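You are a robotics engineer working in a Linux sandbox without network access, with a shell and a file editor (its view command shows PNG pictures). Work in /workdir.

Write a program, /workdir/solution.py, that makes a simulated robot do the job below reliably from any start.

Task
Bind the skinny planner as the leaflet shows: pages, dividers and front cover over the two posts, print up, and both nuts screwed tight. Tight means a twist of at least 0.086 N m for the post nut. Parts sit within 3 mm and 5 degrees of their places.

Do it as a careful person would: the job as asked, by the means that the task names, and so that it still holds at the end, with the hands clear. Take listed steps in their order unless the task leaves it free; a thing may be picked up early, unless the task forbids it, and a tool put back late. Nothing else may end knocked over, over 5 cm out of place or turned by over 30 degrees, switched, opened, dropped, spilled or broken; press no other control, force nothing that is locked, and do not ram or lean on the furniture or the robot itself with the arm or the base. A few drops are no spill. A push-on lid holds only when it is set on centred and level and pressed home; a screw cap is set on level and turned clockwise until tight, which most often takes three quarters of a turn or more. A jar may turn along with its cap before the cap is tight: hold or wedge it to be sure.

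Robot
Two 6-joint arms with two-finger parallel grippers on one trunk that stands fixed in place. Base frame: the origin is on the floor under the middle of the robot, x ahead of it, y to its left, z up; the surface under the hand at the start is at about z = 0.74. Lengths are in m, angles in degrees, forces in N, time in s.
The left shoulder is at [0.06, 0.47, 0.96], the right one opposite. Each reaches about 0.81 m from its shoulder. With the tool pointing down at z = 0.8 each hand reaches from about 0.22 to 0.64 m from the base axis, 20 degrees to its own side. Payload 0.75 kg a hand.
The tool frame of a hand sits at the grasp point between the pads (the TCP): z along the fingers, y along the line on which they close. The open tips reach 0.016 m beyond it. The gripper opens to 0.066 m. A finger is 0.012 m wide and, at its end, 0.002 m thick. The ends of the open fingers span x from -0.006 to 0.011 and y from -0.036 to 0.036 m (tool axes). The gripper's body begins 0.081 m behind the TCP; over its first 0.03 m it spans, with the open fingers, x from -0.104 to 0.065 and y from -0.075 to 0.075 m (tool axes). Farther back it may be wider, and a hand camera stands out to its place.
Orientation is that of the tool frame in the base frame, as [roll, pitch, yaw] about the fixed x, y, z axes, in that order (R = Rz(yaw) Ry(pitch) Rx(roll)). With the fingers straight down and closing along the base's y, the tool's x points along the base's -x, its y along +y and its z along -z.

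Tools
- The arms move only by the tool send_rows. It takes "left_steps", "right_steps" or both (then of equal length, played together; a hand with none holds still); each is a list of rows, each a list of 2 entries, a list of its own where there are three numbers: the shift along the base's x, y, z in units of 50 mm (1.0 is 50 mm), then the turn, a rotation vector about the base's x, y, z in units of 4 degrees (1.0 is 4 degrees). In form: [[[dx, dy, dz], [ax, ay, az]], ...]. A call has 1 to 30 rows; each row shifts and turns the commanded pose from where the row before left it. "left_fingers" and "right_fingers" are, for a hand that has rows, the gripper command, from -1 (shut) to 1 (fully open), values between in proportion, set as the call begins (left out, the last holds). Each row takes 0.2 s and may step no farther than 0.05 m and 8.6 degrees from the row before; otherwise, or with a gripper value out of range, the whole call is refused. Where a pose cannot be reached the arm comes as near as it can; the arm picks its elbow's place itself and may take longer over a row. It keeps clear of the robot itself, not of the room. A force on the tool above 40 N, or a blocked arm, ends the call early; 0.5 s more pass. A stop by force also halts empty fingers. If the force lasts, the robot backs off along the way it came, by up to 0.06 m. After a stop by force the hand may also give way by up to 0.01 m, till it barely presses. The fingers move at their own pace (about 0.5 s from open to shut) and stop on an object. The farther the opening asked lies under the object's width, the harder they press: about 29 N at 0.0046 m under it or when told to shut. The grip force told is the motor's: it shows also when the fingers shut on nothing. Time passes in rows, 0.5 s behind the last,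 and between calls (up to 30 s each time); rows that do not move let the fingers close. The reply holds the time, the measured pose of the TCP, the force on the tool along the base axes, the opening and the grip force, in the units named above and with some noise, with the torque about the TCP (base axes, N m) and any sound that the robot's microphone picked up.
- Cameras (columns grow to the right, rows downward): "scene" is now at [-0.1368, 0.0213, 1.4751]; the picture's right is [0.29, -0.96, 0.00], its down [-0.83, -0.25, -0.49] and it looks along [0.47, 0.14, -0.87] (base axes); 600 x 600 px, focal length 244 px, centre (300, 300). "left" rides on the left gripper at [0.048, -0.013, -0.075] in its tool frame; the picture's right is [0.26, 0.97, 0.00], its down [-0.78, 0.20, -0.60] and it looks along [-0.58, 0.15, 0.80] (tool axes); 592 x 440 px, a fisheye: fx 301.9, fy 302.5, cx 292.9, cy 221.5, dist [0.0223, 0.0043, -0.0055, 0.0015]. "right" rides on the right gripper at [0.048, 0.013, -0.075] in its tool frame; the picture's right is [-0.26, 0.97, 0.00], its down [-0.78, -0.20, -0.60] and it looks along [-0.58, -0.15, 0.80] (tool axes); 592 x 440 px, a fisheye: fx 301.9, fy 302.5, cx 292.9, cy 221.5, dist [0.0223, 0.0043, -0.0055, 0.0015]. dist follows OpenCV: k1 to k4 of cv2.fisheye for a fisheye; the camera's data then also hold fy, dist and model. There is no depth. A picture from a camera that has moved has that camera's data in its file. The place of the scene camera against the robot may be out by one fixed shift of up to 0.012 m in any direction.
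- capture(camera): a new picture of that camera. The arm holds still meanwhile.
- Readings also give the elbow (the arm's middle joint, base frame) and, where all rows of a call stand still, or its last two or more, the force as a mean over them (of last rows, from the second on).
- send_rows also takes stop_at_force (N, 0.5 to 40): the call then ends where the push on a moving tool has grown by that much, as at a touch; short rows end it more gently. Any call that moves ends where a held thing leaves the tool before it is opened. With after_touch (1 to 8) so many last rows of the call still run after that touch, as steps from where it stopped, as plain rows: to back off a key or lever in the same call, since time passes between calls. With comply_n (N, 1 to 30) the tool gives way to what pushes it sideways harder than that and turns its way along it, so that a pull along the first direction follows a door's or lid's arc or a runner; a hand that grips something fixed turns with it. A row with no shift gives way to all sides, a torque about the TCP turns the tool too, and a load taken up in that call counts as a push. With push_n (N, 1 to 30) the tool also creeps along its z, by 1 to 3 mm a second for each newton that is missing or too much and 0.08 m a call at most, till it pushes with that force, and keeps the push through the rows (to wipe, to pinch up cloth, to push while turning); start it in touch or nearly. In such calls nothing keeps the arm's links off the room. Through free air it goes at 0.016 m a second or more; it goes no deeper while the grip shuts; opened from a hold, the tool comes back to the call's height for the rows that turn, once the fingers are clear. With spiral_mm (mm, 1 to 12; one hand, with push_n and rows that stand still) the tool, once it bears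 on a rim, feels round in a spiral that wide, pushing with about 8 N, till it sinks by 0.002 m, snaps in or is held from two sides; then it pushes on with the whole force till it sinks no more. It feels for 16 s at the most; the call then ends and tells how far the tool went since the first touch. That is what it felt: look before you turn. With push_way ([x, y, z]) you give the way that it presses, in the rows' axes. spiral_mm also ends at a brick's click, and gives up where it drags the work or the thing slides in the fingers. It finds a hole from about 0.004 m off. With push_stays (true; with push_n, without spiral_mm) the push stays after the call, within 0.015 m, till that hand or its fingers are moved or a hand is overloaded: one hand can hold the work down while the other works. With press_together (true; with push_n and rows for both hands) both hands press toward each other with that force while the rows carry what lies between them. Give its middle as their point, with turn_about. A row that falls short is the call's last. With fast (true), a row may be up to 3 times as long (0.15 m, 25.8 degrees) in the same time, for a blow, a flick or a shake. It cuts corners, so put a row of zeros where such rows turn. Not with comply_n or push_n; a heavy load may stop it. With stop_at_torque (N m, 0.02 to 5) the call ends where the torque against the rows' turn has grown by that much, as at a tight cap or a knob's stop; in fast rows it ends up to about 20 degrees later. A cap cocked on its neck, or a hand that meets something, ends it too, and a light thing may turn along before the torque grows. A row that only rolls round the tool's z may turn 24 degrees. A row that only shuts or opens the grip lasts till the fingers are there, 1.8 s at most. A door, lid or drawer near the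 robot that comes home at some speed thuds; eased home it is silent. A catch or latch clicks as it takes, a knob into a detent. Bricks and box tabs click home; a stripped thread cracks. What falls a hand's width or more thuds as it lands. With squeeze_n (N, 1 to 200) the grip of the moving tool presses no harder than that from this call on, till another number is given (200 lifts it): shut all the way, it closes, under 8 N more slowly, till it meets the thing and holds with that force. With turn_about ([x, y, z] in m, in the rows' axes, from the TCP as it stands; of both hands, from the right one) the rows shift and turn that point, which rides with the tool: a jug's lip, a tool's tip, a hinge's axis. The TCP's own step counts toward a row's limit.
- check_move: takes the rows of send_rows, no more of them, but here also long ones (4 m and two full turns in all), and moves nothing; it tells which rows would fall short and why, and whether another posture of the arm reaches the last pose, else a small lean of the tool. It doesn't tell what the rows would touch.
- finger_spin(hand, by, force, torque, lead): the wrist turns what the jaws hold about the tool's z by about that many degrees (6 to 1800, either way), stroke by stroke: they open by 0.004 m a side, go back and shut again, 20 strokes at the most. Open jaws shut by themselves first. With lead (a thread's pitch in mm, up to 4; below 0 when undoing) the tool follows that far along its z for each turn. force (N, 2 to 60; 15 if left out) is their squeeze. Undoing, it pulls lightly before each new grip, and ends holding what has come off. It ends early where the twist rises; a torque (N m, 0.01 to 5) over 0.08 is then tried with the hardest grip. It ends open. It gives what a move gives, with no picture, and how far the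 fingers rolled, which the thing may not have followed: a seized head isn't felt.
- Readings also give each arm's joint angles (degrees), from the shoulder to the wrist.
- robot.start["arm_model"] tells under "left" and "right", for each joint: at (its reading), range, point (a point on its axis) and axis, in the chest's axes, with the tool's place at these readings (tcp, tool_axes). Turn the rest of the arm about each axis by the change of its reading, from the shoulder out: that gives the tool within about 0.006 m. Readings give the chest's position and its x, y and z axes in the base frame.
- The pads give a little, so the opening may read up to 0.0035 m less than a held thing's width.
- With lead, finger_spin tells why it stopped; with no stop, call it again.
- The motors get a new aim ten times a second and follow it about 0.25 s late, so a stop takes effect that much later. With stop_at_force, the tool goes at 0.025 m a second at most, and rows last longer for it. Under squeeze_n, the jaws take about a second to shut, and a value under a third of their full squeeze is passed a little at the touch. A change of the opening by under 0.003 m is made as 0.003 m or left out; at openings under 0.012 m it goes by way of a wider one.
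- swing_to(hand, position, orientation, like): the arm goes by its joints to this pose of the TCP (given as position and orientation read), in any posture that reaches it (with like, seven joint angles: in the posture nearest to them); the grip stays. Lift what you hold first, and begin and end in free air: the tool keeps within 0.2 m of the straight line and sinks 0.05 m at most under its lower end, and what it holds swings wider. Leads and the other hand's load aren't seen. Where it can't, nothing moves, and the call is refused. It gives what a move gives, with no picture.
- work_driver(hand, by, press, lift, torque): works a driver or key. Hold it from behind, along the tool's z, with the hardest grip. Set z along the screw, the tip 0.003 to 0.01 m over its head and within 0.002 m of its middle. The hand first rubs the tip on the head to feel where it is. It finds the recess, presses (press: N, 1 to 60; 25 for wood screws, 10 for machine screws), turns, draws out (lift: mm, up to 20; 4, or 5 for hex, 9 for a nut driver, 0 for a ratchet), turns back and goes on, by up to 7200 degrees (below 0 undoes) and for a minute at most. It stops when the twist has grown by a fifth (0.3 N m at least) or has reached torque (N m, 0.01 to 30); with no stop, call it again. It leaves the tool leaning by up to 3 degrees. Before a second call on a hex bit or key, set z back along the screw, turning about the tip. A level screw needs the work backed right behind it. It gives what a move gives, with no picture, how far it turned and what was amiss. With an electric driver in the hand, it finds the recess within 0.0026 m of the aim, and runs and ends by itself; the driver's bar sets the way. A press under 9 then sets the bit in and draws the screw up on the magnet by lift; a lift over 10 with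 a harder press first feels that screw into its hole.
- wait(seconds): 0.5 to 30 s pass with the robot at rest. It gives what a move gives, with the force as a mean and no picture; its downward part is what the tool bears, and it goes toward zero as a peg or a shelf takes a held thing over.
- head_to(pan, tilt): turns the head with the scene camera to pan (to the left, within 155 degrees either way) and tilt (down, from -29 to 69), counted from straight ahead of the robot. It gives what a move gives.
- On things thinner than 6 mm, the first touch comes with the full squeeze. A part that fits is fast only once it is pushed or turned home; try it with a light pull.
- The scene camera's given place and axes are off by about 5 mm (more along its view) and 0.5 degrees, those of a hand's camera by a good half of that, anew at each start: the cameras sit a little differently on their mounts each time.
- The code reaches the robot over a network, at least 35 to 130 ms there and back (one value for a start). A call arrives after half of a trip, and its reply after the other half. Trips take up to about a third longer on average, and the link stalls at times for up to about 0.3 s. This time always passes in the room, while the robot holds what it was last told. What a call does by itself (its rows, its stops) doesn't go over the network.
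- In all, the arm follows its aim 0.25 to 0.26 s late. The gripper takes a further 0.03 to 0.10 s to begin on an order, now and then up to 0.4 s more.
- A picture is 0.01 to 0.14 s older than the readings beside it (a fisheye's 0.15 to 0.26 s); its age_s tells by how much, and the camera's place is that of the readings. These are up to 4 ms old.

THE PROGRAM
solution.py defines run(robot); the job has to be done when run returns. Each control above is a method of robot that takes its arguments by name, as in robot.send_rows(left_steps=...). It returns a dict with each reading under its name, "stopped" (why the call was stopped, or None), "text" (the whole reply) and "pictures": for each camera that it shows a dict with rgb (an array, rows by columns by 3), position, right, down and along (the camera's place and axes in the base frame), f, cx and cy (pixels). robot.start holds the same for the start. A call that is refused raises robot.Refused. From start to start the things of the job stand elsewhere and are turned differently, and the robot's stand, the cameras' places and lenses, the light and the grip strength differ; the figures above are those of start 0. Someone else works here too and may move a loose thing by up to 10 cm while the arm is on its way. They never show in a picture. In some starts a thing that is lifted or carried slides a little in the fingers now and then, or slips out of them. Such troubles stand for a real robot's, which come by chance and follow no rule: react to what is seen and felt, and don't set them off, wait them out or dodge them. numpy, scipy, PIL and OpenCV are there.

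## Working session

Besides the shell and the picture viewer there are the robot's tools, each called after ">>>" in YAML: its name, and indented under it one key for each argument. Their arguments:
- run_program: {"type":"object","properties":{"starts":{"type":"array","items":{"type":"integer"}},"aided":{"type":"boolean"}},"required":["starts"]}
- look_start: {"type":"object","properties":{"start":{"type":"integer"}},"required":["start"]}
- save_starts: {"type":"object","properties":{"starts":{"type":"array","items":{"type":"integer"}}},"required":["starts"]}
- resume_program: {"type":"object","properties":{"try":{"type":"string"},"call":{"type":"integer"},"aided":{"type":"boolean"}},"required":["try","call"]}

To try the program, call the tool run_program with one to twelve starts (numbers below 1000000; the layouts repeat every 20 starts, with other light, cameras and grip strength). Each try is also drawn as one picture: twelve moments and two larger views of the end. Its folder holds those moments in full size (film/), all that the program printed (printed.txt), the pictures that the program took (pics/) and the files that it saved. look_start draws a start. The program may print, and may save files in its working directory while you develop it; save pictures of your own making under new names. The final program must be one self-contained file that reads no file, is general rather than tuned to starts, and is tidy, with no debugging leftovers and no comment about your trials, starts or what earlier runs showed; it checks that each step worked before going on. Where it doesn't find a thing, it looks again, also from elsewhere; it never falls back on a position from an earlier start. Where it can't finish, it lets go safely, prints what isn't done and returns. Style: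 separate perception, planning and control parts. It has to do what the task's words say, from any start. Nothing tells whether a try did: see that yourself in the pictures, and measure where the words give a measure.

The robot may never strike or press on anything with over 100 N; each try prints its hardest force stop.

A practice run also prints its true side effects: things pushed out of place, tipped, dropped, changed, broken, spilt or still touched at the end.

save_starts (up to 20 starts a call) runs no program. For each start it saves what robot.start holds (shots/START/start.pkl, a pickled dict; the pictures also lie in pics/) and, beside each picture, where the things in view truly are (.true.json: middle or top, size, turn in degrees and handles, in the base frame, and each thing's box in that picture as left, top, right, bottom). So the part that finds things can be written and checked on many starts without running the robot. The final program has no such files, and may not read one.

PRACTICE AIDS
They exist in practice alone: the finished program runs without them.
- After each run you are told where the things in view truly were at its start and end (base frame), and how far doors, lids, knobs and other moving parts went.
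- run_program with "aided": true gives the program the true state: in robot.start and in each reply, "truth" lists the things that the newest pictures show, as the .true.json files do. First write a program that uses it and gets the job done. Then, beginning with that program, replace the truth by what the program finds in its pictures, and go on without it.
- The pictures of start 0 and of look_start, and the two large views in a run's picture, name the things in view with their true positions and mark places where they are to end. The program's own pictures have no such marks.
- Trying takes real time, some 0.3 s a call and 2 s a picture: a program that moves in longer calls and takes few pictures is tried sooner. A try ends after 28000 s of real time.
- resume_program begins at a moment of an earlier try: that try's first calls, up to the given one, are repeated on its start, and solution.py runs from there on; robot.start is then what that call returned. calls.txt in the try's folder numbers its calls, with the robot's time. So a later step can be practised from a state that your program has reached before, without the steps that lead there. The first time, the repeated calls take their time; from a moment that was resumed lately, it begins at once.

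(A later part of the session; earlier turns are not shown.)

```bash
cd /workdir && cat src/e_sight.py src/i_find.py
```

```text
WORK_AREA = (0.12, 0.62, -0.45, 0.85)
SHEET_SPREAD = [5 * MM] * 3 + [2 * DEG] * 3
SHEET_REACHES, NUT_REACHES = (12, 8, 5, 3, 2, 2), (6, 4, 3, 2, 2)
SURE, PLAUSIBLE = 0.8, 0.55


def area_round(place, reach):
    x, y = place[:2, 3]
    return x - reach, x + reach, y - reach, y + reach


def seen_at_height(picture, place, z):
    """The pose slid along its line of sight to the height z."""
    sight = (place - picture.pose)[:3, 3]
    return shift(*sight * (z - place[2, 3]) / sight[2]) @ place


def white_balance(picture):
    """The gains for red, green and blue that give the table its own hue in a view from afar."""
    image, shown = top_view(picture, TABLE_Z, WORK_AREA, 5 * MM)
    colours, table = image[shown], np.array(TABLE_COLOUR, float)
    for width in (0.5, 0.3, 0.15, 0.1, 0.1):
        distances = np.linalg.norm((contrast_features(colours) - contrast_features(table)) * [0.4, 1, 1], axis=1)
        table = np.average(colours, 0, np.exp(-0.5 * (distances / width) ** 2) + 1e-9)
    gains = TABLE_COLOUR / table
    return np.clip(gains / gains.mean(), 0.75, 1.3)


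def colour_misses(picture, colour):
    """How far a seen colour is from each sheet's own, under the exposure and glare that suit it best."""
    exposures, glares = np.array(list(product(np.geomspace(0.4, 2.5, 40), (0, 20, 40)))).T
    own = np.array([sheet.colour for sheet in LEAFLET_ORDER])[:, None]
    shades = contrast_features(np.minimum((own + glares[:, None]) * exposures[:, None], picture.ceiling))
    misses = np.linalg.norm(shades - contrast_features(colour), axis=2)
    return np.hypot(misses, 0.2 * np.log(exposures)).min(1)


def has_colour(picture, part, place):
    """Whether both halves of a plain sheet are about as near its colour as to another sheet's."""
    for side in (-1, 1) if part.is_plain else ():
        grid = [(x, side * y, 0) for x, y in product(range(-52, 53, 4), (10, 16, 22))]
        pixels = picture.pixels_of(carry(place, np.array([grid]) * MM))
        colours = picture.sample(pixels)[picture.shows(pixels)]
        if len(colours) > 10:
            darker = colours[colours.sum(1) <= np.percentile(colours.sum(1), 70)]
            misses = colour_misses(picture, np.median(darker, 0))
            if misses[LEAFLET_ORDER.index(part)] > 1.3 * misses.min():
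                return False
    return True


def both_ends(*places):
    return [place @ end for place, end in product(places, ENDS)]


def sheet_candidates(picture, part, z, area, pitch, count):
    """Likely level poses of a sheet, best first; each may be turned end for end."""
    yaws = np.arange(0, 180 if part.is_plain else 360, 10) * DEG
    places = search(picture, part, z, area, pitch, yaws, 12)
    return [place for place in places if has_colour(picture, part, place)][:count]


def fit_lying(picture, part, place, spread, reaches):
    """Fits a sheet either way round. A poor fit may have caught some of the edges alone, so it's slid about."""
    fit = best_fit(picture, part.edges, both_ends(place), spread, reaches)
    across = [] if part.is_plain else [shift(y=y * MM) for y in (-14, 14, 40)]
    for slides in (across, [shift(x * MM) for x in range(-27, 28, 9)]):
        if slides and fit.support < SURE:
            slid = best_fit(picture, part.edges, both_ends(*[fit.place @ slide for slide in slides]), spread, reaches)
            fit = max(fit, slid, key=lambda fit: fit.support)
    return fit


def could_lie(part, place):
    """Whether a sheet's lowest corner is somewhere between the table and the posts' ends."""
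    return TABLE_Z - 10 * MM < part.underside(place)[:, 2].min() < POST_TOP_Z + 10 * MM


def fit_leaning(picture, part, place, reaches):
    """Fits a sheet that looks as if it lay about there, but may lean and lie higher or lower."""
    leans = [tipped(x * DEG, y * DEG) for x, y in product(range(-45, 46, 15), (-12, 0, 12))]
    starts = [seen_at_height(picture, place, z) @ lean for lean, z in product(leans, (0.746, 0.758, 0.770, 0.782))]
    for survivors in (6, 1):
        fits = [fit_edges(picture, part.edges, start, [6 * MM] * 3 + [8 * DEG] * 3, reaches) for start in starts]
        fits = sorted(fits, key=lambda fit: (not could_lie(part, fit.place), -fit.support))[:survivors]
        starts = both_ends(*[fit.place @ shift(x * MM) for fit in fits for x in (-8, 0, 8)])
    return fits[0]


def spot_sheets(picture, part, z, area, enough, may_lean=False):
    """Where a picture taken from afar shows the sheet, likeliest first."""
    spread, reaches = [8 * MM, 8 * MM, 5 * MM, 1 * DEG, 1 * DEG, 5 * DEG], (5, 3, 2, 2)
    candidates = sheet_candidates(picture, part, z, area, 3 * MM, 4)
    fits = [fit_lying(picture, part, place, spread, reaches) for place in candidates]
    if may_lean and all(fit.support < SURE for fit in fits):
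        fits += [fit_leaning(picture, part, place, reaches) for place in candidates[:2]]
    places = []
    for fit in sorted(fits, key=lambda fit: -fit.support):
        place = levelled(seen_at_height(picture, fit.place, z))
        if fit.support > enough and all(apart(place, other) > 20 * MM for other in places):
            places.append(place)
    return places


def sight_sheet(picture, part, guess):
    """Measures a sheet that lies near the guess in a close picture, level or leaning; or None."""
    def measured(place):
        return fit_lying(picture, part, place, SHEET_SPREAD, SHEET_REACHES)

    def attempts():
        yield measured(guess)
        candidates = sheet_candidates(picture, part, guess[2, 3], area_round(guess, 0.17), 2.5 * MM, 3)
        yield from map(measured, candidates)
        leaning = (fit_leaning(picture, part, place, SHEET_REACHES) for place in candidates[:2])
        yield from (fit for fit in leaning if fit.support > SURE)

    fits = []
    for fit in attempts():
        if fit.support > PLAUSIBLE and could_lie(part, fit.place) and has_colour(picture, part, fit.place):
            fits.append(fit)
            if fit.support > SURE:
                break
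    return measured(max(fits, key=lambda fit: fit.support).place) if fits else None


def fit_level(picture, edges, places):
    """Fits something that is known to lie level and at the height of the places."""
    spread = [3 * MM, 3 * MM, 0.5 * MM, 0.3 * DEG, 0.3 * DEG, 3 * DEG]
    starts = [shift(x * MM, y * MM) @ place for place in places for x, y in product((0, -2, 2, -4, 4), repeat=2)]
    return best_fit(picture, edges, starts, spread, (4, 3, 2, 2))


def sight_stack(picture, top, known):
    """Measures the top sheet of the planner, which may have been slid since it was known; or None."""
    fit = fit_level(picture, top.edges, [known])
    if fit.support < SURE:
        spread = [6 * MM, 6 * MM, 0.7 * MM, 0.4 * DEG, 0.4 * DEG, 4 * DEG]
        for place in [known, *sheet_candidates(picture, top, known[2, 3], area_round(known, 0.17), 2.5 * MM, 4)]:
            place = levelled(fit_lying(picture, top, place, spread, SHEET_REACHES).place, known[2, 3])
            moved = fit_level(picture, top.edges, [place])
            is_likely = moved.support > SURE or is_near(place, known, 30 * MM, 20 * DEG)
            is_end_for_end = is_near(place @ ENDS[1], known, 8 * MM, 8 * DEG)
            if is_likely and not is_end_for_end and moved.support > fit.support + 0.1:
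                fit = moved
    return fit if fit.support > PLAUSIBLE else None


def sight_round_post(picture, top, known, post):
    """Measures the planner from close by a post, about which it may have swung; or None."""
    edges = top.edges[np.linalg.norm(top.edges[:, POINT] - post, axis=1) < 60 * MM]
    swings = [known @ shift(*post) @ flat_pose(0, 0, 0, yaw * DEG) @ shift(*-post) for yaw in (0, -5, -10, 5, -20)]
    for places in (swings[:1], swings[1:]):
        fit = fit_level(picture, edges, places)
        if fit.support > SURE:
            return fit
    return None


def sight_held(picture, part, guess):
    """Measures a part in the fingers, where it may have slid since it was at the guess; or None."""
    if part is NUT:
        slides = [shift(z=z * MM) for z in (-2, -4, -6)]
        spread, reaches, enough = [1 * MM, 1 * MM, 0.5 * MM, 1e-3, 1e-3, 1e-4], NUT_REACHES, 0.3
    else:
        leans = [tipped(x * DEG, y * DEG) for x, y in ((0, 0), (0, -7), (0, 7), (-9, 0), (9, 0))]
        slides = [shift(x * MM, 0, z * MM) @ lean for x, z, lean in product((-7, 0, 7), (0, -6), leans)]
        spread, reaches, enough = [3 * MM] * 3 + [3 * DEG] * 3, SHEET_REACHES, PLAUSIBLE
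    fit = fit_edges(picture, part.edges, guess, spread, reaches)
    if fit.support < SURE:
        slid = best_fit(picture, part.edges, [guess @ slide for slide in slides], spread, reaches)
        fit = slid if slid.support > fit.support + 0.05 else fit
    return fit if fit.support > enough else None


def sight_posts(picture, top, posts):
    """Measures posts that stand in the holes of the top sheet; the fit is level with their ends."""
    eye = carry(inverse(top), picture.pose[:3, 3])
    edges = np.vstack([post_edges(post, eye) for post in posts])
    starts = [top @ shift(x * MM, y * MM) for x, y in ((0, 0), (0.6, 0), (-0.6, 0), (0, 0.6), (0, -0.6))]
    spread = [1 * MM, 1 * MM, 0.05 * MM, 1e-4, 1e-4, 1 * DEG if len(posts) > 1 else 1e-4]
    return best_fit(picture, edges, starts, spread, (3, 2, 2))


def ring_candidates(picture, z, area, pitch, feature, bands, sides, count):
    """Level poses of spots where a feature of the colour is greater in one band of radii than in the other.

    Of twelve sides, the given number with the least contrast count. The best spots come first.
    """
    image, shown = top_view(picture, z, area, pitch)
    values = feature(*np.moveaxis(np.maximum(image, 0) + 10, -1, 0))
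    x, y = np.meshgrid(*[np.arange(-int(15 * MM / pitch), int(15 * MM / pitch) + 1) * pitch / MM] * 2)
    radius, sector = np.hypot(x, y), np.floor(np.arctan2(y, x) / (30 * DEG)) % 12
    contrasts = []
    for k in range(12):
        ring, beside = ((sector == k) & (low < radius) & (radius < high) for low, high in bands)
        contrasts.append(under(values, (ring / ring.sum() - beside / beside.sum()).astype(np.float32)))
    scores = np.sort(contrasts, 0)[:sides].mean(0) * cv2.erode(shown.astype(np.uint8), (radius < 5).astype(np.uint8))
    return [flat_pose(x, y, z, 0) for row, column, x, y in peaks(scores, area, pitch, 15 * MM, count)
            if scores[row, column] > 0.25]


def brass_spots(picture, z, area, pitch, sides):
    bands = (2.5, 6.5), (10, 15)
    return ring_candidates(picture, z, area, pitch, lambda red, _, blue: np.log(red / blue), bands, sides, 6)


def spot_nuts(picture, z, area):
    """Where a picture taken from afar shows nuts, likeliest first."""
    return brass_spots(picture, z, area, 1.2 * MM, 2)


def fit_upright_nut(picture, spot):
    starts = [seen_at_height(picture, spot, spot[2, 3] + rise * MM) for rise in (0, -7, 7)]
    spread = [3 * MM] * 3 + [1e-3, 1e-3, 1e-4]
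    return best_fit(picture, np.vstack([NUT.edges, NUT_BORE]), starts, spread, NUT_REACHES)


def stripes_at(picture, spot):
    """How plainly the picture shows parallel stripes round a spot, from 0 to 1, and their direction."""
    image, _ = top_view(picture, spot[2, 3], area_round(spot, 3.1 * MM), 0.25 * MM)
    slope_x, slope_y = np.gradient(np.log(np.maximum(image[..., 0], 0) + 10))
    doubled = ((slope_x + 1j * slope_y) ** 2) / np.sqrt(slope_x ** 2 + slope_y ** 2 + 1e-6)
    return abs(doubled.sum()) / (np.abs(doubled).sum() + 1e-6), np.angle(-doubled.sum()) / 2


def fit_nuts_on_side(picture, spots):
    """Yields fits of nuts that lie on their sides at the spots, which shows by their knurls."""
    red, _, blue = np.moveaxis(np.maximum(picture.image, 0) + 10, -1, 0)
    brass = copy(picture)
    brass.image = np.dstack([100 * np.clip(np.log(red / blue), 0.4, 0.9)] * 3)
    for spot in spots:
        plainness, yaw = stripes_at(picture, spot)
        if plainness > 0.4:
            middle = seen_at_height(picture, spot, spot[2, 3] - 3 * MM) @ flat_pose(0, 0, 0, yaw)
            place = middle @ tipped(0, np.pi / 2) @ shift(z=NUT.thickness / 2)
            edges = nut_side_edges(carry(inverse(place), picture.pose[:3, 3]))
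            starts = [place @ shift(0, y * MM, z * MM) for y, z in product((0, -1, 1, -2, 2), (0, -1, 1))]
            yield best_fit(brass, edges, starts, [2 * MM] * 3 + [2 * DEG, 1e-3, 1e-4], NUT_REACHES[1:])


def sight_nuts(picture, guess, reach):
    """Measures the nuts within `reach` of the guess in a close picture, nearest first and turned like it.

    A nut that glints has no colour, but it still has its dark bore.
    """
    z, area = guess[2, 3], area_round(guess, reach + 15 * MM)
    bores = ring_candidates(picture, z, area, 0.6 * MM, lambda red, *_: np.log(red), ((3.5, 6.5), (0.5, 2.2)), 2, 5)
    upright = [fit_upright_nut(picture, spot) for spot in bores + brass_spots(picture, z, area, 0.6 * MM, 6)]
    on_side = fit_nuts_on_side(picture, brass_spots(picture, z, area, 0.6 * MM, 2))
    places = []
    for fit in [*on_side, *sorted(upright, key=lambda fit: -fit.support)]:
        if fit.support > PLAUSIBLE and all(apart(fit.place, other) > 12 * MM for other in places):
            flipped = min((fit.place @ flip for flip in NUT_FLIPS), key=lambda place: turn_between(place, guess))
            places.append(flipped if is_on_side(flipped) else flat_pose(*fit.place[:3, 3], yaw_of(guess)))
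    return sorted(places, key=lambda place: apart(place, guess))


def shows_nut(picture, place):
    """Whether the top face of a nut at this place would have the colour or the glint of brass."""
    pixels = picture.pixels_of(carry(place, [circle_edges(0, 0, 5, count=24)[:, POINT]]))
    red, _, blue = np.maximum(picture.sample(pixels)[picture.shows(pixels)], 0).T
    brass = np.maximum(np.log((red + 10) / (blue + 10)), (red - 130) / 100)
    return len(brass) > 6 and np.percentile(brass, 30) > 0.7


def sight_nut_face(picture, guess):
    """The pose of a nut's top face that is close to the guess; the guess where the picture doesn't tell."""
    starts = [guess @ shift(x * MM, y * MM) for x, y in ((0, 0), (1, 0), (-1, 0), (0, 1), (0, -1))]
    fit = best_fit(picture, NUT_FACE, starts, [1 * MM] * 3 + [1e-4] * 3, (4, 3, 2, 2))
    return seen_at_height(picture, fit.place, guess[2, 3]) if fit.support > 0.5 else guess


def spot_tray(picture, guesses):
    """The pose of a tray that lies near one of the guesses; or None. It's slid about till all sides fit."""
    spread, reaches = [5 * MM, 5 * MM, 1 * MM, 0.3 * DEG, 0.3 * DEG, 3 * DEG], (8, 5, 3, 2)
    fit = best_fit(picture, TRAY_EDGES, [at_height(guess, TRAY_RIM_Z) for guess in guesses], spread, reaches)
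    for x, y in ((0, 1), (1, 0), (0, 1)):
        slid = [levelled(fit.place @ shift(x * way, y * way), TRAY_RIM_Z) for way in np.arange(-56, 57, 7) * MM]
        fit = best_fit(picture, TRAY_EDGES, slid, spread, reaches)
    return levelled(fit.place, TRAY_RIM_Z) if fit.support > 0.7 else None
# ======================================================================================
# Control: finding things with both arms
# ======================================================================================

class Crew:
    """The two arms, of which one works while the other is parked, and what they have seen."""
    OVERVIEW_Z = 1.02
    SWEEP = [shift(x, y) for x, y in product((0.34, 0.46), (0.25, 0.0, 0.5, -0.25, 0.7))]
    CALIBRATION_VIEWS = [(0, 0, 0.84, 0), (0.02, 0.03, 0.816, 70), (0.02, -0.03, 0.816, -70), (0.03, 0, 0.816, 0)]

    def __init__(self, robot):
        self.robot = robot
        self.arms = [Arm(robot, hand) for hand in ("left", "right")]
        self.scene_gains = white_balance(Picture(robot.start["pictures"]["scene"]))
        self.at_work = list(self.arms)
        self.arm = None
        self.bench = Bench()
        self.lost_at = {}

    def park(self, but=None):
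        for arm in [arm for arm in self.at_work if arm is not but]:
            arm.travel(flat_pose(0.27, 0.85 * arm.chain.shoulder[1, 3], 0.97, 0) @ DOWN)
            self.at_work.remove(arm)

    def use(self, arm):
        self.park(but=arm)
        self.arm, self.at_work = arm, [arm]
        return arm

    def look_from(self, view, arm=None):
        """A picture with the tool at a pose, by the nearer arm if none is given; None if it's out of reach."""
        arm = arm or min(self.arms, key=lambda arm: apart(view, arm.chain.shoulder))
        if strain(arm.model, view) == np.inf or not self.use(arm).accepts(lifted(arm.tool), view):
            return None
        arm.travel(view)
        return arm.look(learn_mount=not arm.model.landmarks)

    def overview(self, centre):
        return self.look_from(flat_pose(max(centre[0, 3] - 0.085, 0.26), centre[1, 3], self.OVERVIEW_Z, 0) @ DOWN)

    def spot(self, picture, part, area):
        """Places where a picture from afar seems to show the part, other than those known."""
        bench = self.bench
        if part is NUT:
            places = [place for place in spot_nuts(picture, bench.usual_height(NUT), area)
                      if not bench.is_at_post(place) and all(apart(place, nut) > 20 * MM for nut in bench.places[NUT])]
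        else:
            places = spot_sheets(picture, part, bench.usual_height(part), area, PLAUSIBLE, part is not bench.top)
        return list(filter(bench.is_before_leaflet, places))

    def note_tray(self, picture, guesses):
        """Notes a tray near one of the guesses, and tells whether the picture shows one."""
        tray = spot_tray(picture, guesses)
        if tray is not None:
            self.bench.note_tray(tray)
        return tray is not None

    def survey(self, centre):
        """Notes the sheets that lie round a place, their tray and the nut in it."""
        picture, bench, area = self.overview(centre), self.bench, area_round(centre, 0.24)
        if picture is None:
            return
        for part in LEAFLET_ORDER:
            if not bench.places[part] and part not in bench.bound:
                bench.places[part] = spot_sheets(picture, part, bench.usual_height(part), area, SURE)[:1]
        sheets = [place for part in LEAFLET_ORDER for place in bench.places[part] if apart(place, centre) < 0.2]
        if self.note_tray(picture, [sheet @ inverse(slot) for sheet, slot in product([centre, *sheets], TRAY_SLOTS)]):
            bench.places[NUT] += [place for place in self.spot(picture, NUT, area)
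                                  if bench.ground(place[None, :3, 3], 3 * MM)[0] == TRAY_FLOOR_Z][:1]

    def learn_from(self, picture, fit, z):
        """Lets the arm learn from a sheet that lies level at a known height; gives the sheet's pose."""
        arm = self.arm
        if not arm.model.landmarks or tilt_of(fit.place) > 1.5 * DEG or abs(fit.place[2, 3] - z) > 3 * MM:
            return fit.place
        landmark = Landmark(levelled(fit.place, z), z)
        arm.model.learn(landmark, arm.angles, fit)
        picture.pose = arm.model.camera(arm.angles)
        return landmark.place

    def measure(self, picture, part, guess):
        """The pose of a part near the guess in a close picture; or None."""
        bench = self.bench
        if part is not NUT:
            fit = sight_sheet(picture, part, guess)
            if fit is None or not bench.is_before_leaflet(fit.place):
                return None
            if part is bench.top and (fit.support < SURE or bench.is_on_sheet(fit.place[None, :3, 3])):
                return None
            return self.learn_from(picture, fit, bench.usual_height(part))
        for place in sight_nuts(picture, guess, 0.11):
            if bench.is_before_leaflet(place) and not bench.is_at_post(place):
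                z = bench.ground(place[None, :3, 3])[0] + (NUT.width / 2 if is_on_side(place) else NUT.thickness)
                return seen_at_height(picture, place, z) if place[2, 3] < z + 5 * MM else place
        return None

    def inspect(self, part, guess):
        picture = self.look_from(flat_pose(np.clip(guess[0, 3] + 0.01, 0.25, 0.46), guess[1, 3], 0.84, 0) @ DOWN)
        return None if picture is None else self.measure(picture, part, guess)

    def look_round(self, part, centre):
        """Yields the places of a part that an overview hints at and a close look bears out."""
        picture = self.overview(centre)
        if picture is None:
            return
        for known in [tray for tray in self.bench.trays if apart(tray, centre) < 0.17]:
            self.note_tray(picture, [known @ flat_pose(0, 0, 0, yaw * DEG) for yaw in (0, -5, 5, -10, 10)])
        for guess in self.spot(picture, part, area_round(centre, 0.2))[:2]:
            place = self.inspect(part, guess)
            if place is not None:
                yield place

    def hunt(self, part):
        """Yields the places of a part that may be anywhere, beginning with the head camera's hints."""
        self.park()
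        scene = take_picture(self.robot, "scene", self.scene_gains)
        for centre in self.spot(scene, part, WORK_AREA)[:2] + self.SWEEP:
            yield from self.look_round(part, centre)

    def whereabouts(self, part):
        """Yields places of a loose part: near where it was lost, where it was seen, then anywhere."""
        if part in self.lost_at:
            yield from self.look_round(part, self.lost_at.pop(part))
        known = self.bench.places[part]
        while known:
            place = known.pop(0)
            yield place
            yield from self.look_round(part, place)
        yield from self.hunt(part)

    def find(self, part):
        for place in self.hunt(part):
            return levelled(place, self.bench.usual_height(part))
        raise Setback(f"the {part.name} can't be found")

    def calibrate(self, part):
        """Finds a sheet and learns the errors of the arm next to it from several views; gives its pose."""
        place = self.find(part)
        arm, landmark = self.arm, Landmark(place, place[2, 3])
        for x, y, z, yaw in self.CALIBRATION_VIEWS:
            view = at_height(shift(x, y) @ flat_pose(*landmark.place[:3, 3], yaw * DEG), z) @ DOWN
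            if strain(arm.model, view) < np.inf and arm.accepts(view):
                arm.travel(view)
                fit = sight_sheet(arm.look(learn_mount=True), part, landmark.place)
                if fit is not None:
                    arm.model.learn(landmark, arm.angles, fit)
        if len(landmark.sightings) < 2 or arm.model.worst_miss(landmark) > 1.5 * MM:
            arm.model.forget(landmark)
            raise Setback(f"the views of the {part.name} don't agree")
        return landmark.place
```

```bash
cd /workdir && cat src/a_head.py src/h_arm.py
```

```text
"""Binds the skinny planner: six sheets over the two posts of the back cover, then two nuts.

Lengths are in metres and angles in radians unless a name or comment says otherwise.
A pose is a 4 x 4 matrix. A sheet's frame lies in the middle of its printed face, with x
towards its heading, y towards its holes and z out of the print.
"""
from collections import Counter
from copy import copy
from dataclasses import dataclass, field, replace
from functools import cached_property
from itertools import chain, product

import cv2
import numpy as np
from scipy.optimize import linprog
from scipy.spatial.transform import Rotation

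MM = 1e-3
DEG = np.pi / 180


# ======================================================================================
# Geometry
# ======================================================================================

def pose(rotation=np.eye(3), position=(0, 0, 0)):
    matrix = np.eye(4)
    matrix[:3, :3] = rotation
    matrix[:3, 3] = position
    return matrix


def turn(vector):
    return Rotation.from_rotvec(vector).as_matrix()


def shift(x=0.0, y=0.0, z=0.0):
    return pose(position=(x, y, z))


def flat_pose(x, y, z, yaw):
    return pose(turn([0, 0, yaw]), (x, y, z))


def tipped(about_x=0.0, about_y=0.0):
    return pose(turn([about_x, about_y, 0]))


ENDS = (np.eye(4), flat_pose(0, 0, 0, np.pi))


def at_height(matrix, z):
    return shift(z=z - matrix[2, 3]) @ matrix


def inverse(matrix):
    return pose(matrix[:3, :3].T, -matrix[:3, :3].T @ matrix[:3, 3])


def carry(matrix, points):
    return np.asarray(points) @ matrix[:3, :3].T + matrix[:3, 3]


def nudge(vector):
    """The pose for a small shift and turn, given as six numbers."""
    return pose(turn(vector[3:6]), vector[:3])


def as_vector(matrix):
    return np.r_[matrix[:3, 3], Rotation.from_matrix(matrix[:3, :3]).as_rotvec()]


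def difference(to, start):
    """Shift and turn from one pose to another, in the axes that both are given in."""
    return as_vector(pose(to[:3, :3] @ start[:3, :3].T, to[:3, 3] - start[:3, 3]))


def nearest_rotation(matrix):
    u, _, vt = np.linalg.svd(matrix)
    return u @ vt


def yaw_of(matrix):
    return np.arctan2(matrix[1, 0], matrix[0, 0])


def tilt_of(matrix):
    return np.arccos(np.clip(matrix[2, 2], -1, 1))


def levelled(matrix, z=None):
    return flat_pose(matrix[0, 3], matrix[1, 3], matrix[2, 3] if z is None else z, yaw_of(matrix))


def turn_between(one, other):
    return np.linalg.norm(difference(one, other)[3:])


def is_near(one, other, distance, angle=np.pi):
    return np.linalg.norm((one - other)[:3, 3]) < distance and turn_between(one, other) <= angle


def apart(one, other):
    """The distance between two poses as seen from above."""
    return np.linalg.norm((one - other)[:2, 3])


def wrapped(angle):
    return (angle + np.pi) % (2 * np.pi) - np.pi


def unit(vectors):
    return vectors / np.maximum(np.linalg.norm(vectors, axis=-1, keepdims=True), 1e-12)


def jacobian(function, at, steps):
    value = function(at)
    columns = [(function(at + step) - value) / size for step, size in zip(np.diag(steps), steps)]
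    return value, np.array(columns).T


# ======================================================================================
# Control: one arm
# ======================================================================================

class Setback(Exception):
    """A step didn't work out as planned."""


def take_picture(robot, camera, gains=1.0):
    return Picture(robot.capture(camera=camera)["pictures"][camera], gains)


class Arm:
    """Moves one hand to true poses and takes pictures with its camera.

    A joint trails its aim by its friction, so each aim leads the wanted angle by that much.
    """
    FRICTION = np.array([0.3, 0.8, 0.55, 0.3, 0.35, 0.45]) * DEG
    RUN_UP = np.array([1.5, 1.5, 1.5, 1.5, -1.5, 1.5]) * DEG
    STIFFNESS = np.array([200.0, 200, 200, 40, 40, 40])
    SHOULDER, WRIST = np.eye(6)[[1, 5]]

    def __init__(self, robot, hand):
        self.robot, self.hand = robot, hand
        start = robot.start
        chest = pose(nearest_rotation(np.array(start["chest axes"]).T), start["chest position"])
        self.chain = Chain(start["arm_model"][hand], chest)
        self.read(start)
        self.aim = solve_angles(self.chain.forward, pose(DOWN[:3, :3], start[hand + "_position"]), self.angles)[0]
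        self.grip(FULL_OPENING)
        self.bias = self.aim - self.angles
        picture = take_picture(robot, hand)
        self.gains = white_balance(picture)
        self.told_mount = inverse(self.chain.forward(self.angles)[0]) @ picture.pose
        self.model = ArmModel(self.chain, self.told_mount)
        self.mounts = []

    @property
    def tool(self):
        return self.model.tool(self.angles)

    def read(self, reply):
        reading = pose(Rotation.from_euler("xyz", reply[self.hand + "_orientation"], degrees=True).as_matrix(),
                       reply[self.hand + "_position"])
        joints = np.radians(reply[self.hand + "_joint angles"])[self.chain.real]
        self.angles = solve_angles(self.chain.forward, reading, joints)[0]
        self.opening = reply[self.hand + "_grip_width"]
        self.reply = reply

    def holds(self, part):
        return abs(self.opening - part.width + 1 * MM) < 3 * MM

    def look(self, learn_mount=False):
        """A picture taken at rest, with the camera's true pose and the fingers masked."""
        for _ in range(4):
            picture = take_picture(self.robot, self.hand, self.gains)
            reading = picture.pose @ inverse(self.told_mount)
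            at_rest = is_near(reading, self.chain.forward(self.angles)[0], 0.35 * MM)
            self.angles = solve_angles(self.chain.forward, reading, self.angles)[0]
            if at_rest:
                break
        mount = fit_mount(picture, reading, self.opening) if learn_mount else None
        if mount is not None:
            self.mounts.append(mount[:3, 3])
            self.model.mount = pose(self.told_mount[:3, :3], np.median(self.mounts, 0))
        picture.pose = self.model.camera(self.angles)
        hide_fingers(picture, self.model.camera_in_tool(), self.opening)
        return picture

    def rows(self, aims):
        poses = [self.chain.forward(aim)[0] for aim in [self.aim, *aims]]
        steps = [difference(to, start) for start, to in zip(poses, poses[1:])]
        rows = [[(step[:3] / (50 * MM)).tolist(), (step[3:] / (4 * DEG)).tolist()] for step in steps]
        return {self.hand + "_steps": rows}

    def short_steps(self, aims):
        """The aims, with more between them where a row would go too far. A mere roll may go farther."""
        steps = []
        for start, to in zip([self.aim, *aims], aims):
            if np.allclose(to[:5], start[:5], 0, 1e-7):
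                rows = abs(to[5] - start[5]) / (23 * DEG)
            else:
                step = difference(self.chain.forward(to)[0], self.chain.forward(start)[0])
                rows = max(np.linalg.norm(step[:3]) / (45 * MM), np.linalg.norm(step[3:]) / (7.5 * DEG))
            steps += list(np.linspace(start, to, int(rows) + 2)[1:])
        return steps

    def send(self, aims, **options):
        """Plays the joint aims, one to a row; tells whether they ran to their end."""
        aims = self.short_steps(aims)
        for first in range(0, len(aims), 30):
            batch = aims[first:first + 30]
            self.read(self.robot.send_rows(**self.rows(batch), **options))
            self.aim = batch[-1]
            if self.reply["stopped"] or "commanded pose is now" in self.reply["text"]:
                self.aim, self.bias = self.angles.copy(), np.zeros(6)
                return False
        return True

    def follow(self, path, rest=0, trust=1.0):
        """Takes the joints along a path. `trust` is how far the aim is then corrected by the readings."""
        lead = np.clip(self.aim - self.bias - self.angles, -self.FRICTION, self.FRICTION)
        aims = []
        for start, to in zip([self.angles, *path], path):
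            lead = np.clip(lead + 4 * (to - start), -self.FRICTION, self.FRICTION)
            aims.append(to + lead + self.bias)
        if not self.send(aims + aims[-1:] * rest):
            raise Setback(f"the {self.hand} arm fell short ({self.reply['stopped'] or 'out of reach'})")
        self.bias = self.bias + trust * (path[-1] - self.angles)

    def angles_for(self, goal):
        angles = self.model.reach(goal)
        if angles is None:
            raise Setback(f"the {self.hand} arm can't reach {np.round(goal[:3, 3], 3)}")
        return angles

    def move(self, *goals, pace=30 * MM, rest=0, trust=1.0):
        """Goes in straight lines through the goals, by at most `pace` a row."""
        path = [self.angles]
        for goal in goals:
            path += straight_path(self.model, path[-1], self.angles_for(goal), pace)
        self.follow(path[1:], rest, trust)

    def accepts(self, *goals):
        """Whether the robot would let the hand go through the goals."""
        path = [self.angles]
        for goal in goals:
            line = straight_path(self.model, path[-1], self.angles_for(goal), 50 * MM)
            path += line[::-(len(line) // (30 // len(goals)) + 1)][::-1]
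        reply = self.robot.check_move(**self.rows([angles + self.bias for angles in path[1:]]))
        return "every row is in reach" in reply["text"]

    def rise(self, rest=0):
        """Goes straight up to the height for travelling."""
        if lifted(self.tool)[2, 3] > self.tool[2, 3] + 8 * MM:
            above = solve_angles(self.model.forward, lifted(self.tool), self.angles)[0]
            self.follow(straight_path(self.model, self.angles, above, 10 * MM), rest)

    def travel(self, tool):
        """Goes to the pose above the given one and comes to rest there."""
        self.rise()
        self.move(lifted(tool), rest=3)

    def run_up(self, angles, trust):
        """Comes to the angles from above with all joints moving, which lands them most alike."""
        shares = (1, 1, 0.5, 0.25, 0.12, 0.05, 0)
        self.follow([angles - share * self.RUN_UP for share in shares], 3, trust)

    def settle(self, angles, is_there):
        """Runs up to the angles till the hand is there, or till it seems to rest on something."""
        bias = self.bias
        for trust in [0.6] + [0.4] * 11:
            self.run_up(angles, trust)
            if self.model.levers(angles) @ (self.bias - bias) < -6 * MM:
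                self.bias = bias
                return
            if is_there():
                return

    def set_on(self, goal, points):
        """Brings points of the load (in the tool frame) through where the goal has them, to 3 mm deeper.

        The last stretch is made by the shoulder alone, so that no other joint can slip.
        """
        angles = self.angles_for(goal)
        upward = self.SHOULDER / self.model.forward(angles)[1][2, 1]

        def height():
            return (self.tool - goal)[2, 3]

        def is_there():
            arrival = self.model.tool(self.angles - height() * upward)
            misses = np.linalg.norm((carry(arrival, points) - carry(goal, points))[:, :2], axis=1)
            return misses.max() < 0.5 * MM and height() > 2.7 * MM

        self.move(shift(z=22 * MM) @ goal)
        self.run_up(angles + 9 * MM * upward, 1.0)
        self.settle(angles + 5 * MM * upward, is_there)
        way = (height() + 3 * MM) * upward
        self.follow([self.angles - share * way for share in np.linspace(0.2, 1, 5)], 2, 0.0)

    def relax(self):
        """Takes the lead out of the aim, so that no joint is left on the verge of slipping."""
        self.send([self.angles + self.bias])

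    def wiggle(self):
        """Rolls the wrist to and fro, so that a load that is pressed on a chamfer slips down it."""
        self.send([self.aim + roll * DEG * self.WRIST for roll in (-20, -40, -40, -20, 0, 20, 30, 20, 0, 0, 0)])

    def roll(self, angle):
        self.send([self.aim + angle * self.WRIST] * 2)

    def twist(self, angle, step, torque):
        """Rolls the wrist clockwise, by `step` a row; tells whether the torque's growth has ended that."""
        angle = min(angle, self.aim[5] - self.chain.limits[5, 0] - 5 * DEG)
        count = int(np.ceil(angle / step))
        aims = [self.aim - self.WRIST * angle * min(row / count, 1) for row in range(1, count + 3)]
        is_stopped = not self.send(aims, stop_at_torque=torque)
        if is_stopped and "torque" not in str(self.reply["stopped"]):
            raise Setback(f"the {self.hand} wrist fell short ({self.reply['stopped'] or 'out of reach'})")
        return is_stopped

    def press(self, force):
        """Lets the soft joints press the tool down with a force, of which their friction takes a part."""
        give = force * self.chain.forward(self.angles)[1][2] / self.STIFFNESS
        self.send([self.angles + self.bias - give] * 3)

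    def fingers(self, opening):
        return {self.hand + "_fingers": float(np.clip(2 * opening / FULL_OPENING - 1, -1, 1))}

    def grip(self, opening, **options):
        self.send([self.aim] * 3, **self.fingers(opening), **options)
```

```bash
cd /workdir && cat src/b_edges.py src/c_fit.py src/d_find.py
```

```text
# ======================================================================================
# The parts and the gripper
# ======================================================================================

# An edge is a row of numbers: a point on it, its direction, the way out of the area that it
# bounds, whether that area is the brighter (1) or the darker side (-1), and the wall under it.
POINT, ALONG, OUTWARD, POLARITY, WALL = slice(0, 3), slice(3, 6), slice(6, 9), 9, 10


def line_edges(start, end, outward, polarity=0, wall=0.0, trim=1.5, pitch=1.5):
    """Edges along a line that is given in millimetres."""
    start, end = np.array(start, float), np.array(end, float)
    length = np.linalg.norm(end - start)
    along = (end - start) / length
    places = np.linspace(trim, length - trim, max(2, int((length - 2 * trim) / pitch) + 1))
    return np.array([[*(start + along * s) * MM, *along, *outward, polarity, wall] for s in places])


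def outline_edges(corners, **options):
    """Edges round a flat polygon whose corners (millimetres) run counter-clockwise."""
    corners = np.c_[corners, np.zeros(len(corners))]
    return np.vstack([line_edges(a, b, np.cross(unit(b - a), [0, 0, 1]), **options)
                      for a, b in zip(corners, np.roll(corners, -1, 0))
                      if np.linalg.norm(b - a) > 4])


def circle_edges(x, y, radius, polarity=0, count=16, wall=0.0):
    """Edges round a flat circle that is given in millimetres."""
    return np.array([[(x + radius * np.cos(a)) * MM, (y + radius * np.sin(a)) * MM, 0,
                      -np.sin(a), np.cos(a), 0, np.cos(a), np.sin(a), 0, polarity, wall]
                     for a in (np.arange(count) + 0.5) * 2 * np.pi / count])


def box(x0, x1, y0, y1):
    return [(x0, y0), (x1, y0), (x1, y1), (x0, y1)]


TABLE_Z, TRAY_FLOOR_Z, TRAY_RIM_Z, RAIL_Z, POST_TOP_Z = 0.740, 0.746, 0.750, 0.758, 0.775
POSTS = np.array([[-36.0, 18.4, 0], [36.0, 18.4, 0]]) * MM
HOLE_RADIUS = 3.2 * MM
SHEET = box(-58.5, 58.5, -28, 28)

BLACK, CREAM, WHITE = (22, 21, 23), (205, 188, 152), (215, 200, 178)
TRAY_COLOUR, TABLE_COLOUR = (64, 64, 63), (184, 164, 126)


@dataclass(eq=False)
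class Part:
    """A part as seen from above: coloured patches to search for and edges to measure by."""
    name: str
    thickness: float
    patches: list
    edges: np.ndarray
    length: float = 117 * MM
    width: float = 56 * MM

    @property
    def colour(self):
        return self.patches[0][1]

    @property
    def is_plain(self):
        return self.colour != BLACK

    @cached_property
    def footprint(self):
        """A grid of points over the sheet and its tab."""
        outlines = [np.float32(patch) for patch, _ in self.patches]
        grid = [(x, y) for x in np.arange(-58.5, 70, 3) for y in np.linspace(-28, 28, 19)]
        inside = [p for p in grid if any(cv2.pointPolygonTest(o, p, False) >= 0 for o in outlines)]
        return np.c_[inside, np.zeros(len(inside))] * MM

    def underside(self, place):
        """The corners of the part's lower face."""
        corners = box(-self.length / 2, self.length / 2, -self.width / 2, self.width / 2)
        return carry(place, np.c_[corners, [-self.thickness] * 4])


def rim_edges(thickness, polarity=0, pitch=2.0):
    return outline_edges(SHEET, polarity=polarity, wall=thickness, trim=4, pitch=pitch)


def hole_edges(count):
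    return np.vstack([circle_edges(x, y, HOLE_RADIUS / MM, -1, count) for x, y, _ in POSTS / MM])


def page_block(name, colour):
    """A plain block. Its ends and its holes count for as much as its long sides."""
    sides, ends = rim_edges(5 * MM, pitch=4), rim_edges(5 * MM, pitch=1.7)
    edges = [sides[sides[:, ALONG][:, 1] == 0], ends[ends[:, ALONG][:, 0] == 0], hole_edges(24)]
    return Part(name, 5 * MM, [(SHEET, colour)], np.vstack(edges))


def divider(name, colour, tab_y):
    tab = [(58.5, tab_y - 12), (69.5, tab_y - 10), (69.5, tab_y + 10), (58.5, tab_y + 12)]
    rim = rim_edges(3 * MM)
    rim = rim[(rim[:, 0] < 58 * MM) | (np.abs(rim[:, 1] - tab_y * MM) > 14 * MM)]
    dots = [circle_edges(-48.73 + 19.9 * (column + row % 2 / 2), 8.75 - 6.31 * row, 1.95, 1, 6)
            for row in range(6) for column in range(5 - row % 2)]
    return Part(name, 3 * MM, [(SHEET, colour), (tab, colour)], np.vstack([rim, hole_edges(16), *dots]))


def printed_cover(name, patches, colour):
    edges = [rim_edges(3 * MM, polarity=-1)] + [outline_edges(p, polarity=1) for p in patches]
    return Part(name, 3 * MM, [(SHEET, BLACK)] + [(p, colour) for p in patches], np.vstack(edges))


STRIPES = [(-47.07, -38.3), (-30.05, -21.27), (-12.89, -5.58), (22.31, 30.05), (38.3, 47.07)]
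BACK_COVER = printed_cover("back cover", [box(-55.9, 55.9, -26.25, 12.25)], CREAM)
LEAFLET_ORDER = [
    page_block("note pages", (145, 168, 186)),
    divider("teal divider", (40, 140, 112), -13),
    page_block("week pages", WHITE),
    divider("orange divider", (215, 112, 34), 13),
    page_block("month pages", (212, 140, 146)),
    printed_cover("front cover", [box(*stripe, -26.25, 12.15) for stripe in STRIPES], WHITE),
]

NUT = Part("nut", 10 * MM, [], circle_edges(0, 0, 7.3, count=60, wall=10 * MM), 14.6 * MM, 14.6 * MM)
NUT_BORE = circle_edges(0, 0, 2.75, polarity=-1)
NUT_FACE = np.vstack([circle_edges(0, 0, 7.2, count=40), circle_edges(0, 0, 2.75, -1, 20)])
NUT_FLIPS = [shift(z=-NUT.thickness / 2) @ pose(turn(np.pi * axis)) @ shift(z=NUT.thickness / 2)
             for axis in np.eye(4, 3)]
NUT_SEAT_Z = 0.777
THREAD_ANGLE, THREAD_LENGTH = 6 * 360 * DEG, 4.2 * MM

# A tray's frame is turned like the sheets in its slots. Its floor, rims and rails are boxes,
# given by their middle, length and width in millimetres and by the height of their top.
TRAY_EDGES = outline_edges(box(-136, 136, -126, 126), polarity=-1, trim=5, pitch=5)
TRAY_SLOTS = [shift(15 * MM, y * MM) for y in (-86, 0, 86)]
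TRAY_BOXES = ([(0, 0, 280, 260, TRAY_FLOOR_Z)]
              + [(x, 0, 4, 260, TRAY_RIM_Z) for x in (-138, 138)]
              + [(0, y, 280, 4, TRAY_RIM_Z) for y in (-128, 128)]
              + [(x, 0, 9, 234, RAIL_Z) for x in (-25, 55)])


def post_edges(post, eye):
    """The outline of a post's chamfered top as seen from `eye`, in a frame level with that top."""
    radius, top_radius, chamfer = 2.55, 1.6, 1.8
    away = (post - eye)[:2] / eye[2]
    bearing = np.arctan2(away[1], away[0])
    edges = []
    for angle in bearing + np.linspace(-80, 80, 13) * DEG:
        out = np.array([np.cos(angle), np.sin(angle), 0])
        shoulder_shows = radius - chamfer * (away @ out[:2]) > top_radius
        point = out * radius - [0, 0, chamfer] if shoulder_shows else out * top_radius
        edges.append([*(post + point * MM), -out[1], out[0], 0, *out, 0, 0])
    for angle in bearing + np.array([-90, 90]) * DEG:
        out = np.array([np.cos(angle), np.sin(angle), 0])
        edges += [[*(post + (out * radius - [0, 0, depth]) * MM), 0, 0, 1, *out, 0, 0]
                  for depth in np.linspace(chamfer, 7, 6)]
    return np.array(edges)


def nut_side_edges(eye):
    """The outline of a nut as seen from `eye`, which is off to its side."""
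    radius, height, bearing = NUT.width / 2 / MM, NUT.thickness / MM, np.arctan2(eye[1], eye[0])
    edges = [line_edges(out * radius, out * radius - [0, 0, height], out, 1, trim=1, pitch=0.7)
             for out in (turn([0, 0, bearing + side * np.pi / 2])[:, 0] for side in (1, -1))]
    for z, way in ((0, 1), (-height, -1)):
        face_shows = (eye[2] - z * MM) * way > 0
        for angle in bearing + np.pi * face_shows + np.linspace(-60, 60, 15) * DEG:
            out, along, _ = turn([0, 0, angle]).T
            edges.append([*(out * radius + [0, 0, z]) * MM, *along, 0, 0, way, 1, 0])
    return np.vstack(edges)


def is_on_side(place):
    return tilt_of(place) > 70 * DEG


DOWN = pose(np.diag([-1.0, 1.0, -1.0]))
TIP_DEPTH = 16 * MM
FULL_OPENING = 66 * MM
HAND_BODY = np.c_[box(-104, 65, -75, 75), [-81] * 4] * MM
# The outline of a finger's end, in millimetres in the tool frame, from its pad outwards.
FINGER_INNER = [(-15.75, 3.87, -24), (-1.57, 0, 16), (7.6, 0, 16)]
FINGER_OUTER = [(8.2, 2.19, 16), (12.3, 10.54, -4)]


def finger_corners(opening, side):
    return (np.array(FINGER_INNER + FINGER_OUTER) + [0, opening / MM / 2, 0]) * [1, side, 1]


def finger_ends(opening):
    """The corners of both fingers' ends, in the tool frame."""
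    return np.vstack([finger_corners(opening, side)[1:4] for side in (1, -1)]) * MM


def finger_edges(opening):
    edges = []
    for side in (1, -1):
        up_inside, far, near, outside, up_outside = finger_corners(opening, side)
        edges += [line_edges(far, near, (0, -side, 0), -1, trim=1, pitch=0.7),
                  line_edges(far, up_inside, (-1, 0, 0), -1, trim=3),
                  line_edges(outside, up_outside, (1, 0, 0), -1, trim=2, pitch=1)]
    return np.vstack(edges)


# ======================================================================================
# Perception
# ======================================================================================

class Picture:
    """An image with its lens and the camera's pose."""

    def __init__(self, data, gains=1.0):
        self.image = cv2.GaussianBlur(np.float32(np.asarray(data["rgb"]) * gains), (0, 0), 0.5)
        self.ceiling = 255 * gains
        self.focal = np.array([data["f"], data.get("fy", data["f"])])
        self.centre = np.array([data["cx"], data["cy"]])
        self.fisheye = np.array(data["dist"]) if data.get("model") == "fisheye" else None
        axes = np.array([data["right"], data["down"], data["along"]]).T
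        self.pose = pose(nearest_rotation(axes), data["position"])
        self.free = np.ones(self.image.shape[:2], np.uint8)

    def project(self, points):
        """The pixels of points that are given in the camera's own frame."""
        if self.fisheye is None:
            return points[..., :2] / np.maximum(points[..., 2:], 1e-6) * self.focal + self.centre
        radius = np.maximum(np.hypot(points[..., 0], points[..., 1]), 1e-12)
        angle = np.arctan2(radius, points[..., 2])
        bent = angle * np.polyval(np.r_[self.fisheye[::-1], 1], angle ** 2)
        return points[..., :2] * (bent / radius)[..., None] * self.focal + self.centre

    def sample(self, pixels, method=cv2.INTER_CUBIC):
        pixels = np.clip(pixels, -50, 2000).astype(np.float32)
        return cv2.remap(self.image, pixels[..., 0], pixels[..., 1], method)

    def shows(self, pixels):
        """Which of these pixels lie in the picture and aren't hidden by the hand."""
        column, row = np.moveaxis(np.round(np.clip(pixels, -50, 2000)).astype(int), -1, 0)
        rows, columns = self.free.shape
        inside = (column > 2) & (row > 2) & (column < columns - 3) & (row < rows - 3)
        return inside & (self.free[row.clip(0, rows - 1), column.clip(0, columns - 1)] > 0)

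    def pixels_of(self, points):
        return self.project(carry(inverse(self.pose), points))

    def hide(self, polygon):
        polygons = [np.round(polygon).astype(np.int32)]
        cv2.fillPoly(self.free, polygons, 0)
        cv2.polylines(self.free, polygons, True, 0, 7)


@dataclass
class Fit:
    """Where a set of edges lies, and which share of them the picture bears out."""
    place: np.ndarray
    in_camera: np.ndarray
    support: float
    information: np.ndarray


def edge_points(edges, in_camera):
    """The edges' points as the camera sees them: a wall that faces it ends at its foot."""
    points = edges[:, POINT].copy()
    eye = inverse(in_camera)[:3, 3]
    points[:, 2] -= edges[:, WALL] * (((eye - points) * edges[:, OUTWARD]).sum(1) > 0)
    return points


def seek_edges(picture, points, edges, in_camera, reach):
    """Looks across each edge, within `reach` pixels, for the nearest clear step in colour."""
    def direction(vectors):
        return unit(picture.project(carry(in_camera, points + 0.1 * MM * vectors)) - pixels)

    pixels = picture.project(carry(in_camera, points))
    along = direction(edges[:, ALONG])
    across = along[:, ::-1] * [1, -1]
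    across *= np.sign((direction(edges[:, OUTWARD]) * across).sum(1))[:, None]
    offsets = np.arange(-reach - 1.5, reach + 1.51, 0.25)
    line = pixels[:, None] + across[:, None] * offsets[None, :, None]
    profile = sum(picture.sample(line + side * along[:, None]) for side in (-0.8, 0, 0.8)) / 3
    fall = profile[:, :-8] - profile[:, 8:]
    offsets = offsets[4:-4]
    polarity = np.sign(fall.sum(2))
    strength = np.linalg.norm(fall, axis=2) * (polarity * edges[:, POLARITY, None] >= 0)
    rows = np.arange(len(edges))
    best = (strength * np.exp(-0.5 * (offsets / (0.8 * reach)) ** 2)).argmax(1)
    for _ in range(4):
        best = best.clip(2, len(offsets) - 3)
        best += np.stack([strength[rows, best + k] for k in (-1, 0, 1)]).argmax(0) - 1
    best = best.clip(2, len(offsets) - 3)
    before, peak, after = (strength[rows, best + k] for k in (-2, 0, 2))
    fraction = np.clip(0.5 * (before - after) / np.minimum(before - 2 * peak + after, -1e-6), -1, 1)
    found = pixels + across * (offsets[best] + 0.5 * fraction)[:, None]
    visible = picture.shows(pixels)
    clear = visible & (peak > 10) & (peak >= before) & (peak >= after)
    return found, across, polarity[rows, best], clear, visible


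def fit_edges(picture, edges, place, spread, reaches):
    """Moves `place` (by about `spread` at most) till the edges lie on those in the picture.

    A seventh unknown is how far bright areas bloom into dark ones.
    """
    guess = inverse(picture.pose) @ place
    prior = np.diag(np.r_[spread, 0.3] ** -2.0)
    state = np.zeros(7)
    for reach in reaches:
        in_camera = guess @ nudge(state)
        points = edge_points(edges, in_camera)
        found, across, polarity, clear, visible = seek_edges(picture, points, edges, in_camera, reach)
        if clear.sum() < 8:
            return Fit(place, guess, 0.0, np.zeros((6, 6)))

        def misses(x):
            pixels = picture.project(carry(guess @ nudge(x), points[clear]))
            return ((pixels - found[clear]) * across[clear]).sum(1) + x[6] * polarity[clear]

        miss, slope = jacobian(misses, state, [1e-5] * 3 + [1e-4] * 3 + [1e-3])
        step = np.zeros(7)
        for scale in reach / np.array([1, 2, 3, 5, 6]):
            weight = 0.25 / scale ** 2 / (1 + ((miss + slope @ step) / scale) ** 2) ** 2
            normal = (slope.T * weight) @ slope
            step = -np.linalg.solve(normal + prior, (slope.T * weight) @ miss + prior @ state)
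        state = state + step
    support = (np.abs(miss + slope @ step) < 0.7).sum() / max(visible.sum(), len(edges) / 2)
    return Fit(place @ nudge(state), guess @ nudge(state), support, normal[:6, :6])


def best_fit(picture, edges, places, spread, reaches):
    fits = [fit_edges(picture, edges, place, spread, reaches) for place in places]
    return max(fits, key=lambda fit: fit.support)


def hide_fingers(picture, mount, opening):
    """Marks the two wedges of a hand camera's picture that its fingers fill."""
    for side in (1, -1):
        wedge = picture.project(carry(inverse(mount), finger_corners(opening, side) * MM))
        wedge[0] += 900 * unit(wedge[0] - wedge[1])
        wedge[-1] += 900 * unit(wedge[-1] - wedge[-2])
        picture.hide(wedge)


def hide_part(picture, part, place):
    """Marks what a part in the hand covers."""
    corners = part.underside(place)
    corners = np.vstack([corners, corners + part.thickness * place[:3, 2]])
    shares = np.linspace(0, 1, 8)[:, None, None]
    points = (corners + shares * (np.roll(corners, 1, 0) - corners)).reshape(-1, 3)
    picture.hide(cv2.convexHull(picture.pixels_of(points).astype(np.float32))[:, 0])


def fit_mount(picture, tool, opening):
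    """The camera's pose in the tool frame, from where the fingers' ends appear; or None."""
    for sideways, along in (((0, -2, 2), (0,)), ((0, -3, 3, -6, 6, -9, 9), (0, -5, 5))):
        starts = [tool @ shift(x * MM, y * MM, z * MM) for x, y, z in product(sideways, sideways, along)]
        fit = best_fit(picture, finger_edges(opening), starts, [3 * MM] * 3 + [1e-4] * 3, (9, 6, 4, 2))
        if fit.support > 0.8:
            break
    return inverse(fit.in_camera) if fit.support > 0.7 else None


def contrast_features(image):
    """Brightness and two hues as logarithms, so that exposure and colour cast only add to them."""
    red, green, blue = np.moveaxis(np.log(np.maximum(np.asarray(image, np.float32), 0) + 25), -1, 0)
    return np.stack([(red + green + blue) / 3, 2 * (red - green), 2 * (blue - green)], -1)


def appearance(image, part):
    """What a part is searched by. Round a plain sheet, all colours that are far from its own count alike."""
    if not part.is_plain:
        return contrast_features(image)
    way = (contrast_features(image) - contrast_features(part.colour)) * np.float32([0.5, 1, 1])
    far = np.linalg.norm(way, axis=-1, keepdims=True)
    return np.concatenate([way / (0.3 + far), far ** 2 / (0.04 + far ** 2)], -1)


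def top_view(picture, z, area, pitch):
    """The picture laid on a level plane; rows run along the base's x, columns along its y."""
    x0, x1, y0, y1 = area
    x, y = np.meshgrid(np.arange(x0, x1, pitch), np.arange(y0, y1, pitch), indexing="ij")
    pixels = picture.pixels_of(np.stack([x, y, np.full_like(x, z)], -1))
    return picture.sample(pixels, cv2.INTER_LINEAR), picture.shows(pixels)


def drawn(part, yaw, pitch, ground, margin=10 * MM):
    """The part on a plain ground as a top view would show it, and the area that counts."""
    fine = 3
    reach = max(np.linalg.norm(patch, axis=1).max() for patch, _ in part.patches) * MM + margin
    half = int(reach / pitch) + 1
    size = (2 * half + 1) * fine
    image = np.full((size, size, 3), ground, np.float32)
    area = np.zeros((size, size), np.float32)
    for patch, colour in part.patches:
        corners = np.array(patch) * MM @ turn([0, 0, yaw])[:2, :2].T / pitch * fine + (size - 1) / 2
        polygon = [np.round(corners[:, ::-1]).astype(np.int32)]
        cv2.fillPoly(image, polygon, colour)
        cv2.fillPoly(area, polygon, 1)
        cv2.polylines(area, polygon, True, 1, int(2 * margin / pitch * fine))
    image, area = (cv2.resize(a, None, fx=1 / fine, fy=1 / fine, interpolation=cv2.INTER_AREA)
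                   for a in (image, area))
    return appearance(cv2.GaussianBlur(image, (0, 0), 0.8), part), area


def peaks(scores, area, pitch, spacing, count):
    """The highest points of a top view's scores, as (row, column, x, y), best first."""
    scores = scores.astype(np.float32)
    for _ in range(count):
        row, column = np.unravel_index(scores.argmax(), scores.shape)
        yield row, column, area[0] + row * pitch, area[2] + column * pitch
        cv2.circle(scores, (int(column), int(row)), int(spacing / pitch), -9, -1)


def under(values, kernel):
    return cv2.filter2D(values, -1, kernel, borderType=cv2.BORDER_CONSTANT)


def search(picture, part, z, area, pitch, yaws, count):
    """The likeliest level poses of a part at about height z, best first."""
    image, shown = top_view(picture, z, area, pitch)
    shown = shown.astype(np.float32)
    view = appearance(cv2.GaussianBlur(image, (0, 0), 0.6), part) * shown[..., None]
    energy, channels = (view ** 2).sum(2), range(view.shape[2])
    best, best_yaw = np.full(shown.shape, -1.0), np.zeros(shown.shape)
    for yaw in yaws:
        drawings = [drawn(part, yaw, pitch, ground) for ground in (TRAY_COLOUR, TABLE_COLOUR)]
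        weight = drawings[0][1]
        seen = under(shown, weight) + 1e-3
        means = np.stack([under(view[..., k], weight) / seen for k in channels], -1)
        spread = np.maximum(under(energy, weight) - seen * (means ** 2).sum(2), 0)
        for drawing, _ in drawings:
            drawing = drawing - np.average(drawing.reshape(weight.size, -1), 0, weight.ravel())
            kernel = drawing * weight[..., None]
            overlap = sum(under(view[..., k], kernel[..., k]) - means[..., k] * under(shown, kernel[..., k])
                          for k in channels)
            own = (kernel * drawing).sum()
            likeness = overlap / np.sqrt(own * (spread + 0.1 * own))
            best_yaw[likeness > best] = yaw
            best = np.maximum(best, likeness)
    return [flat_pose(x, y, z, best_yaw[row, column])
            for row, column, x, y in peaks(best, area, pitch, part.width / 2, count)]
```

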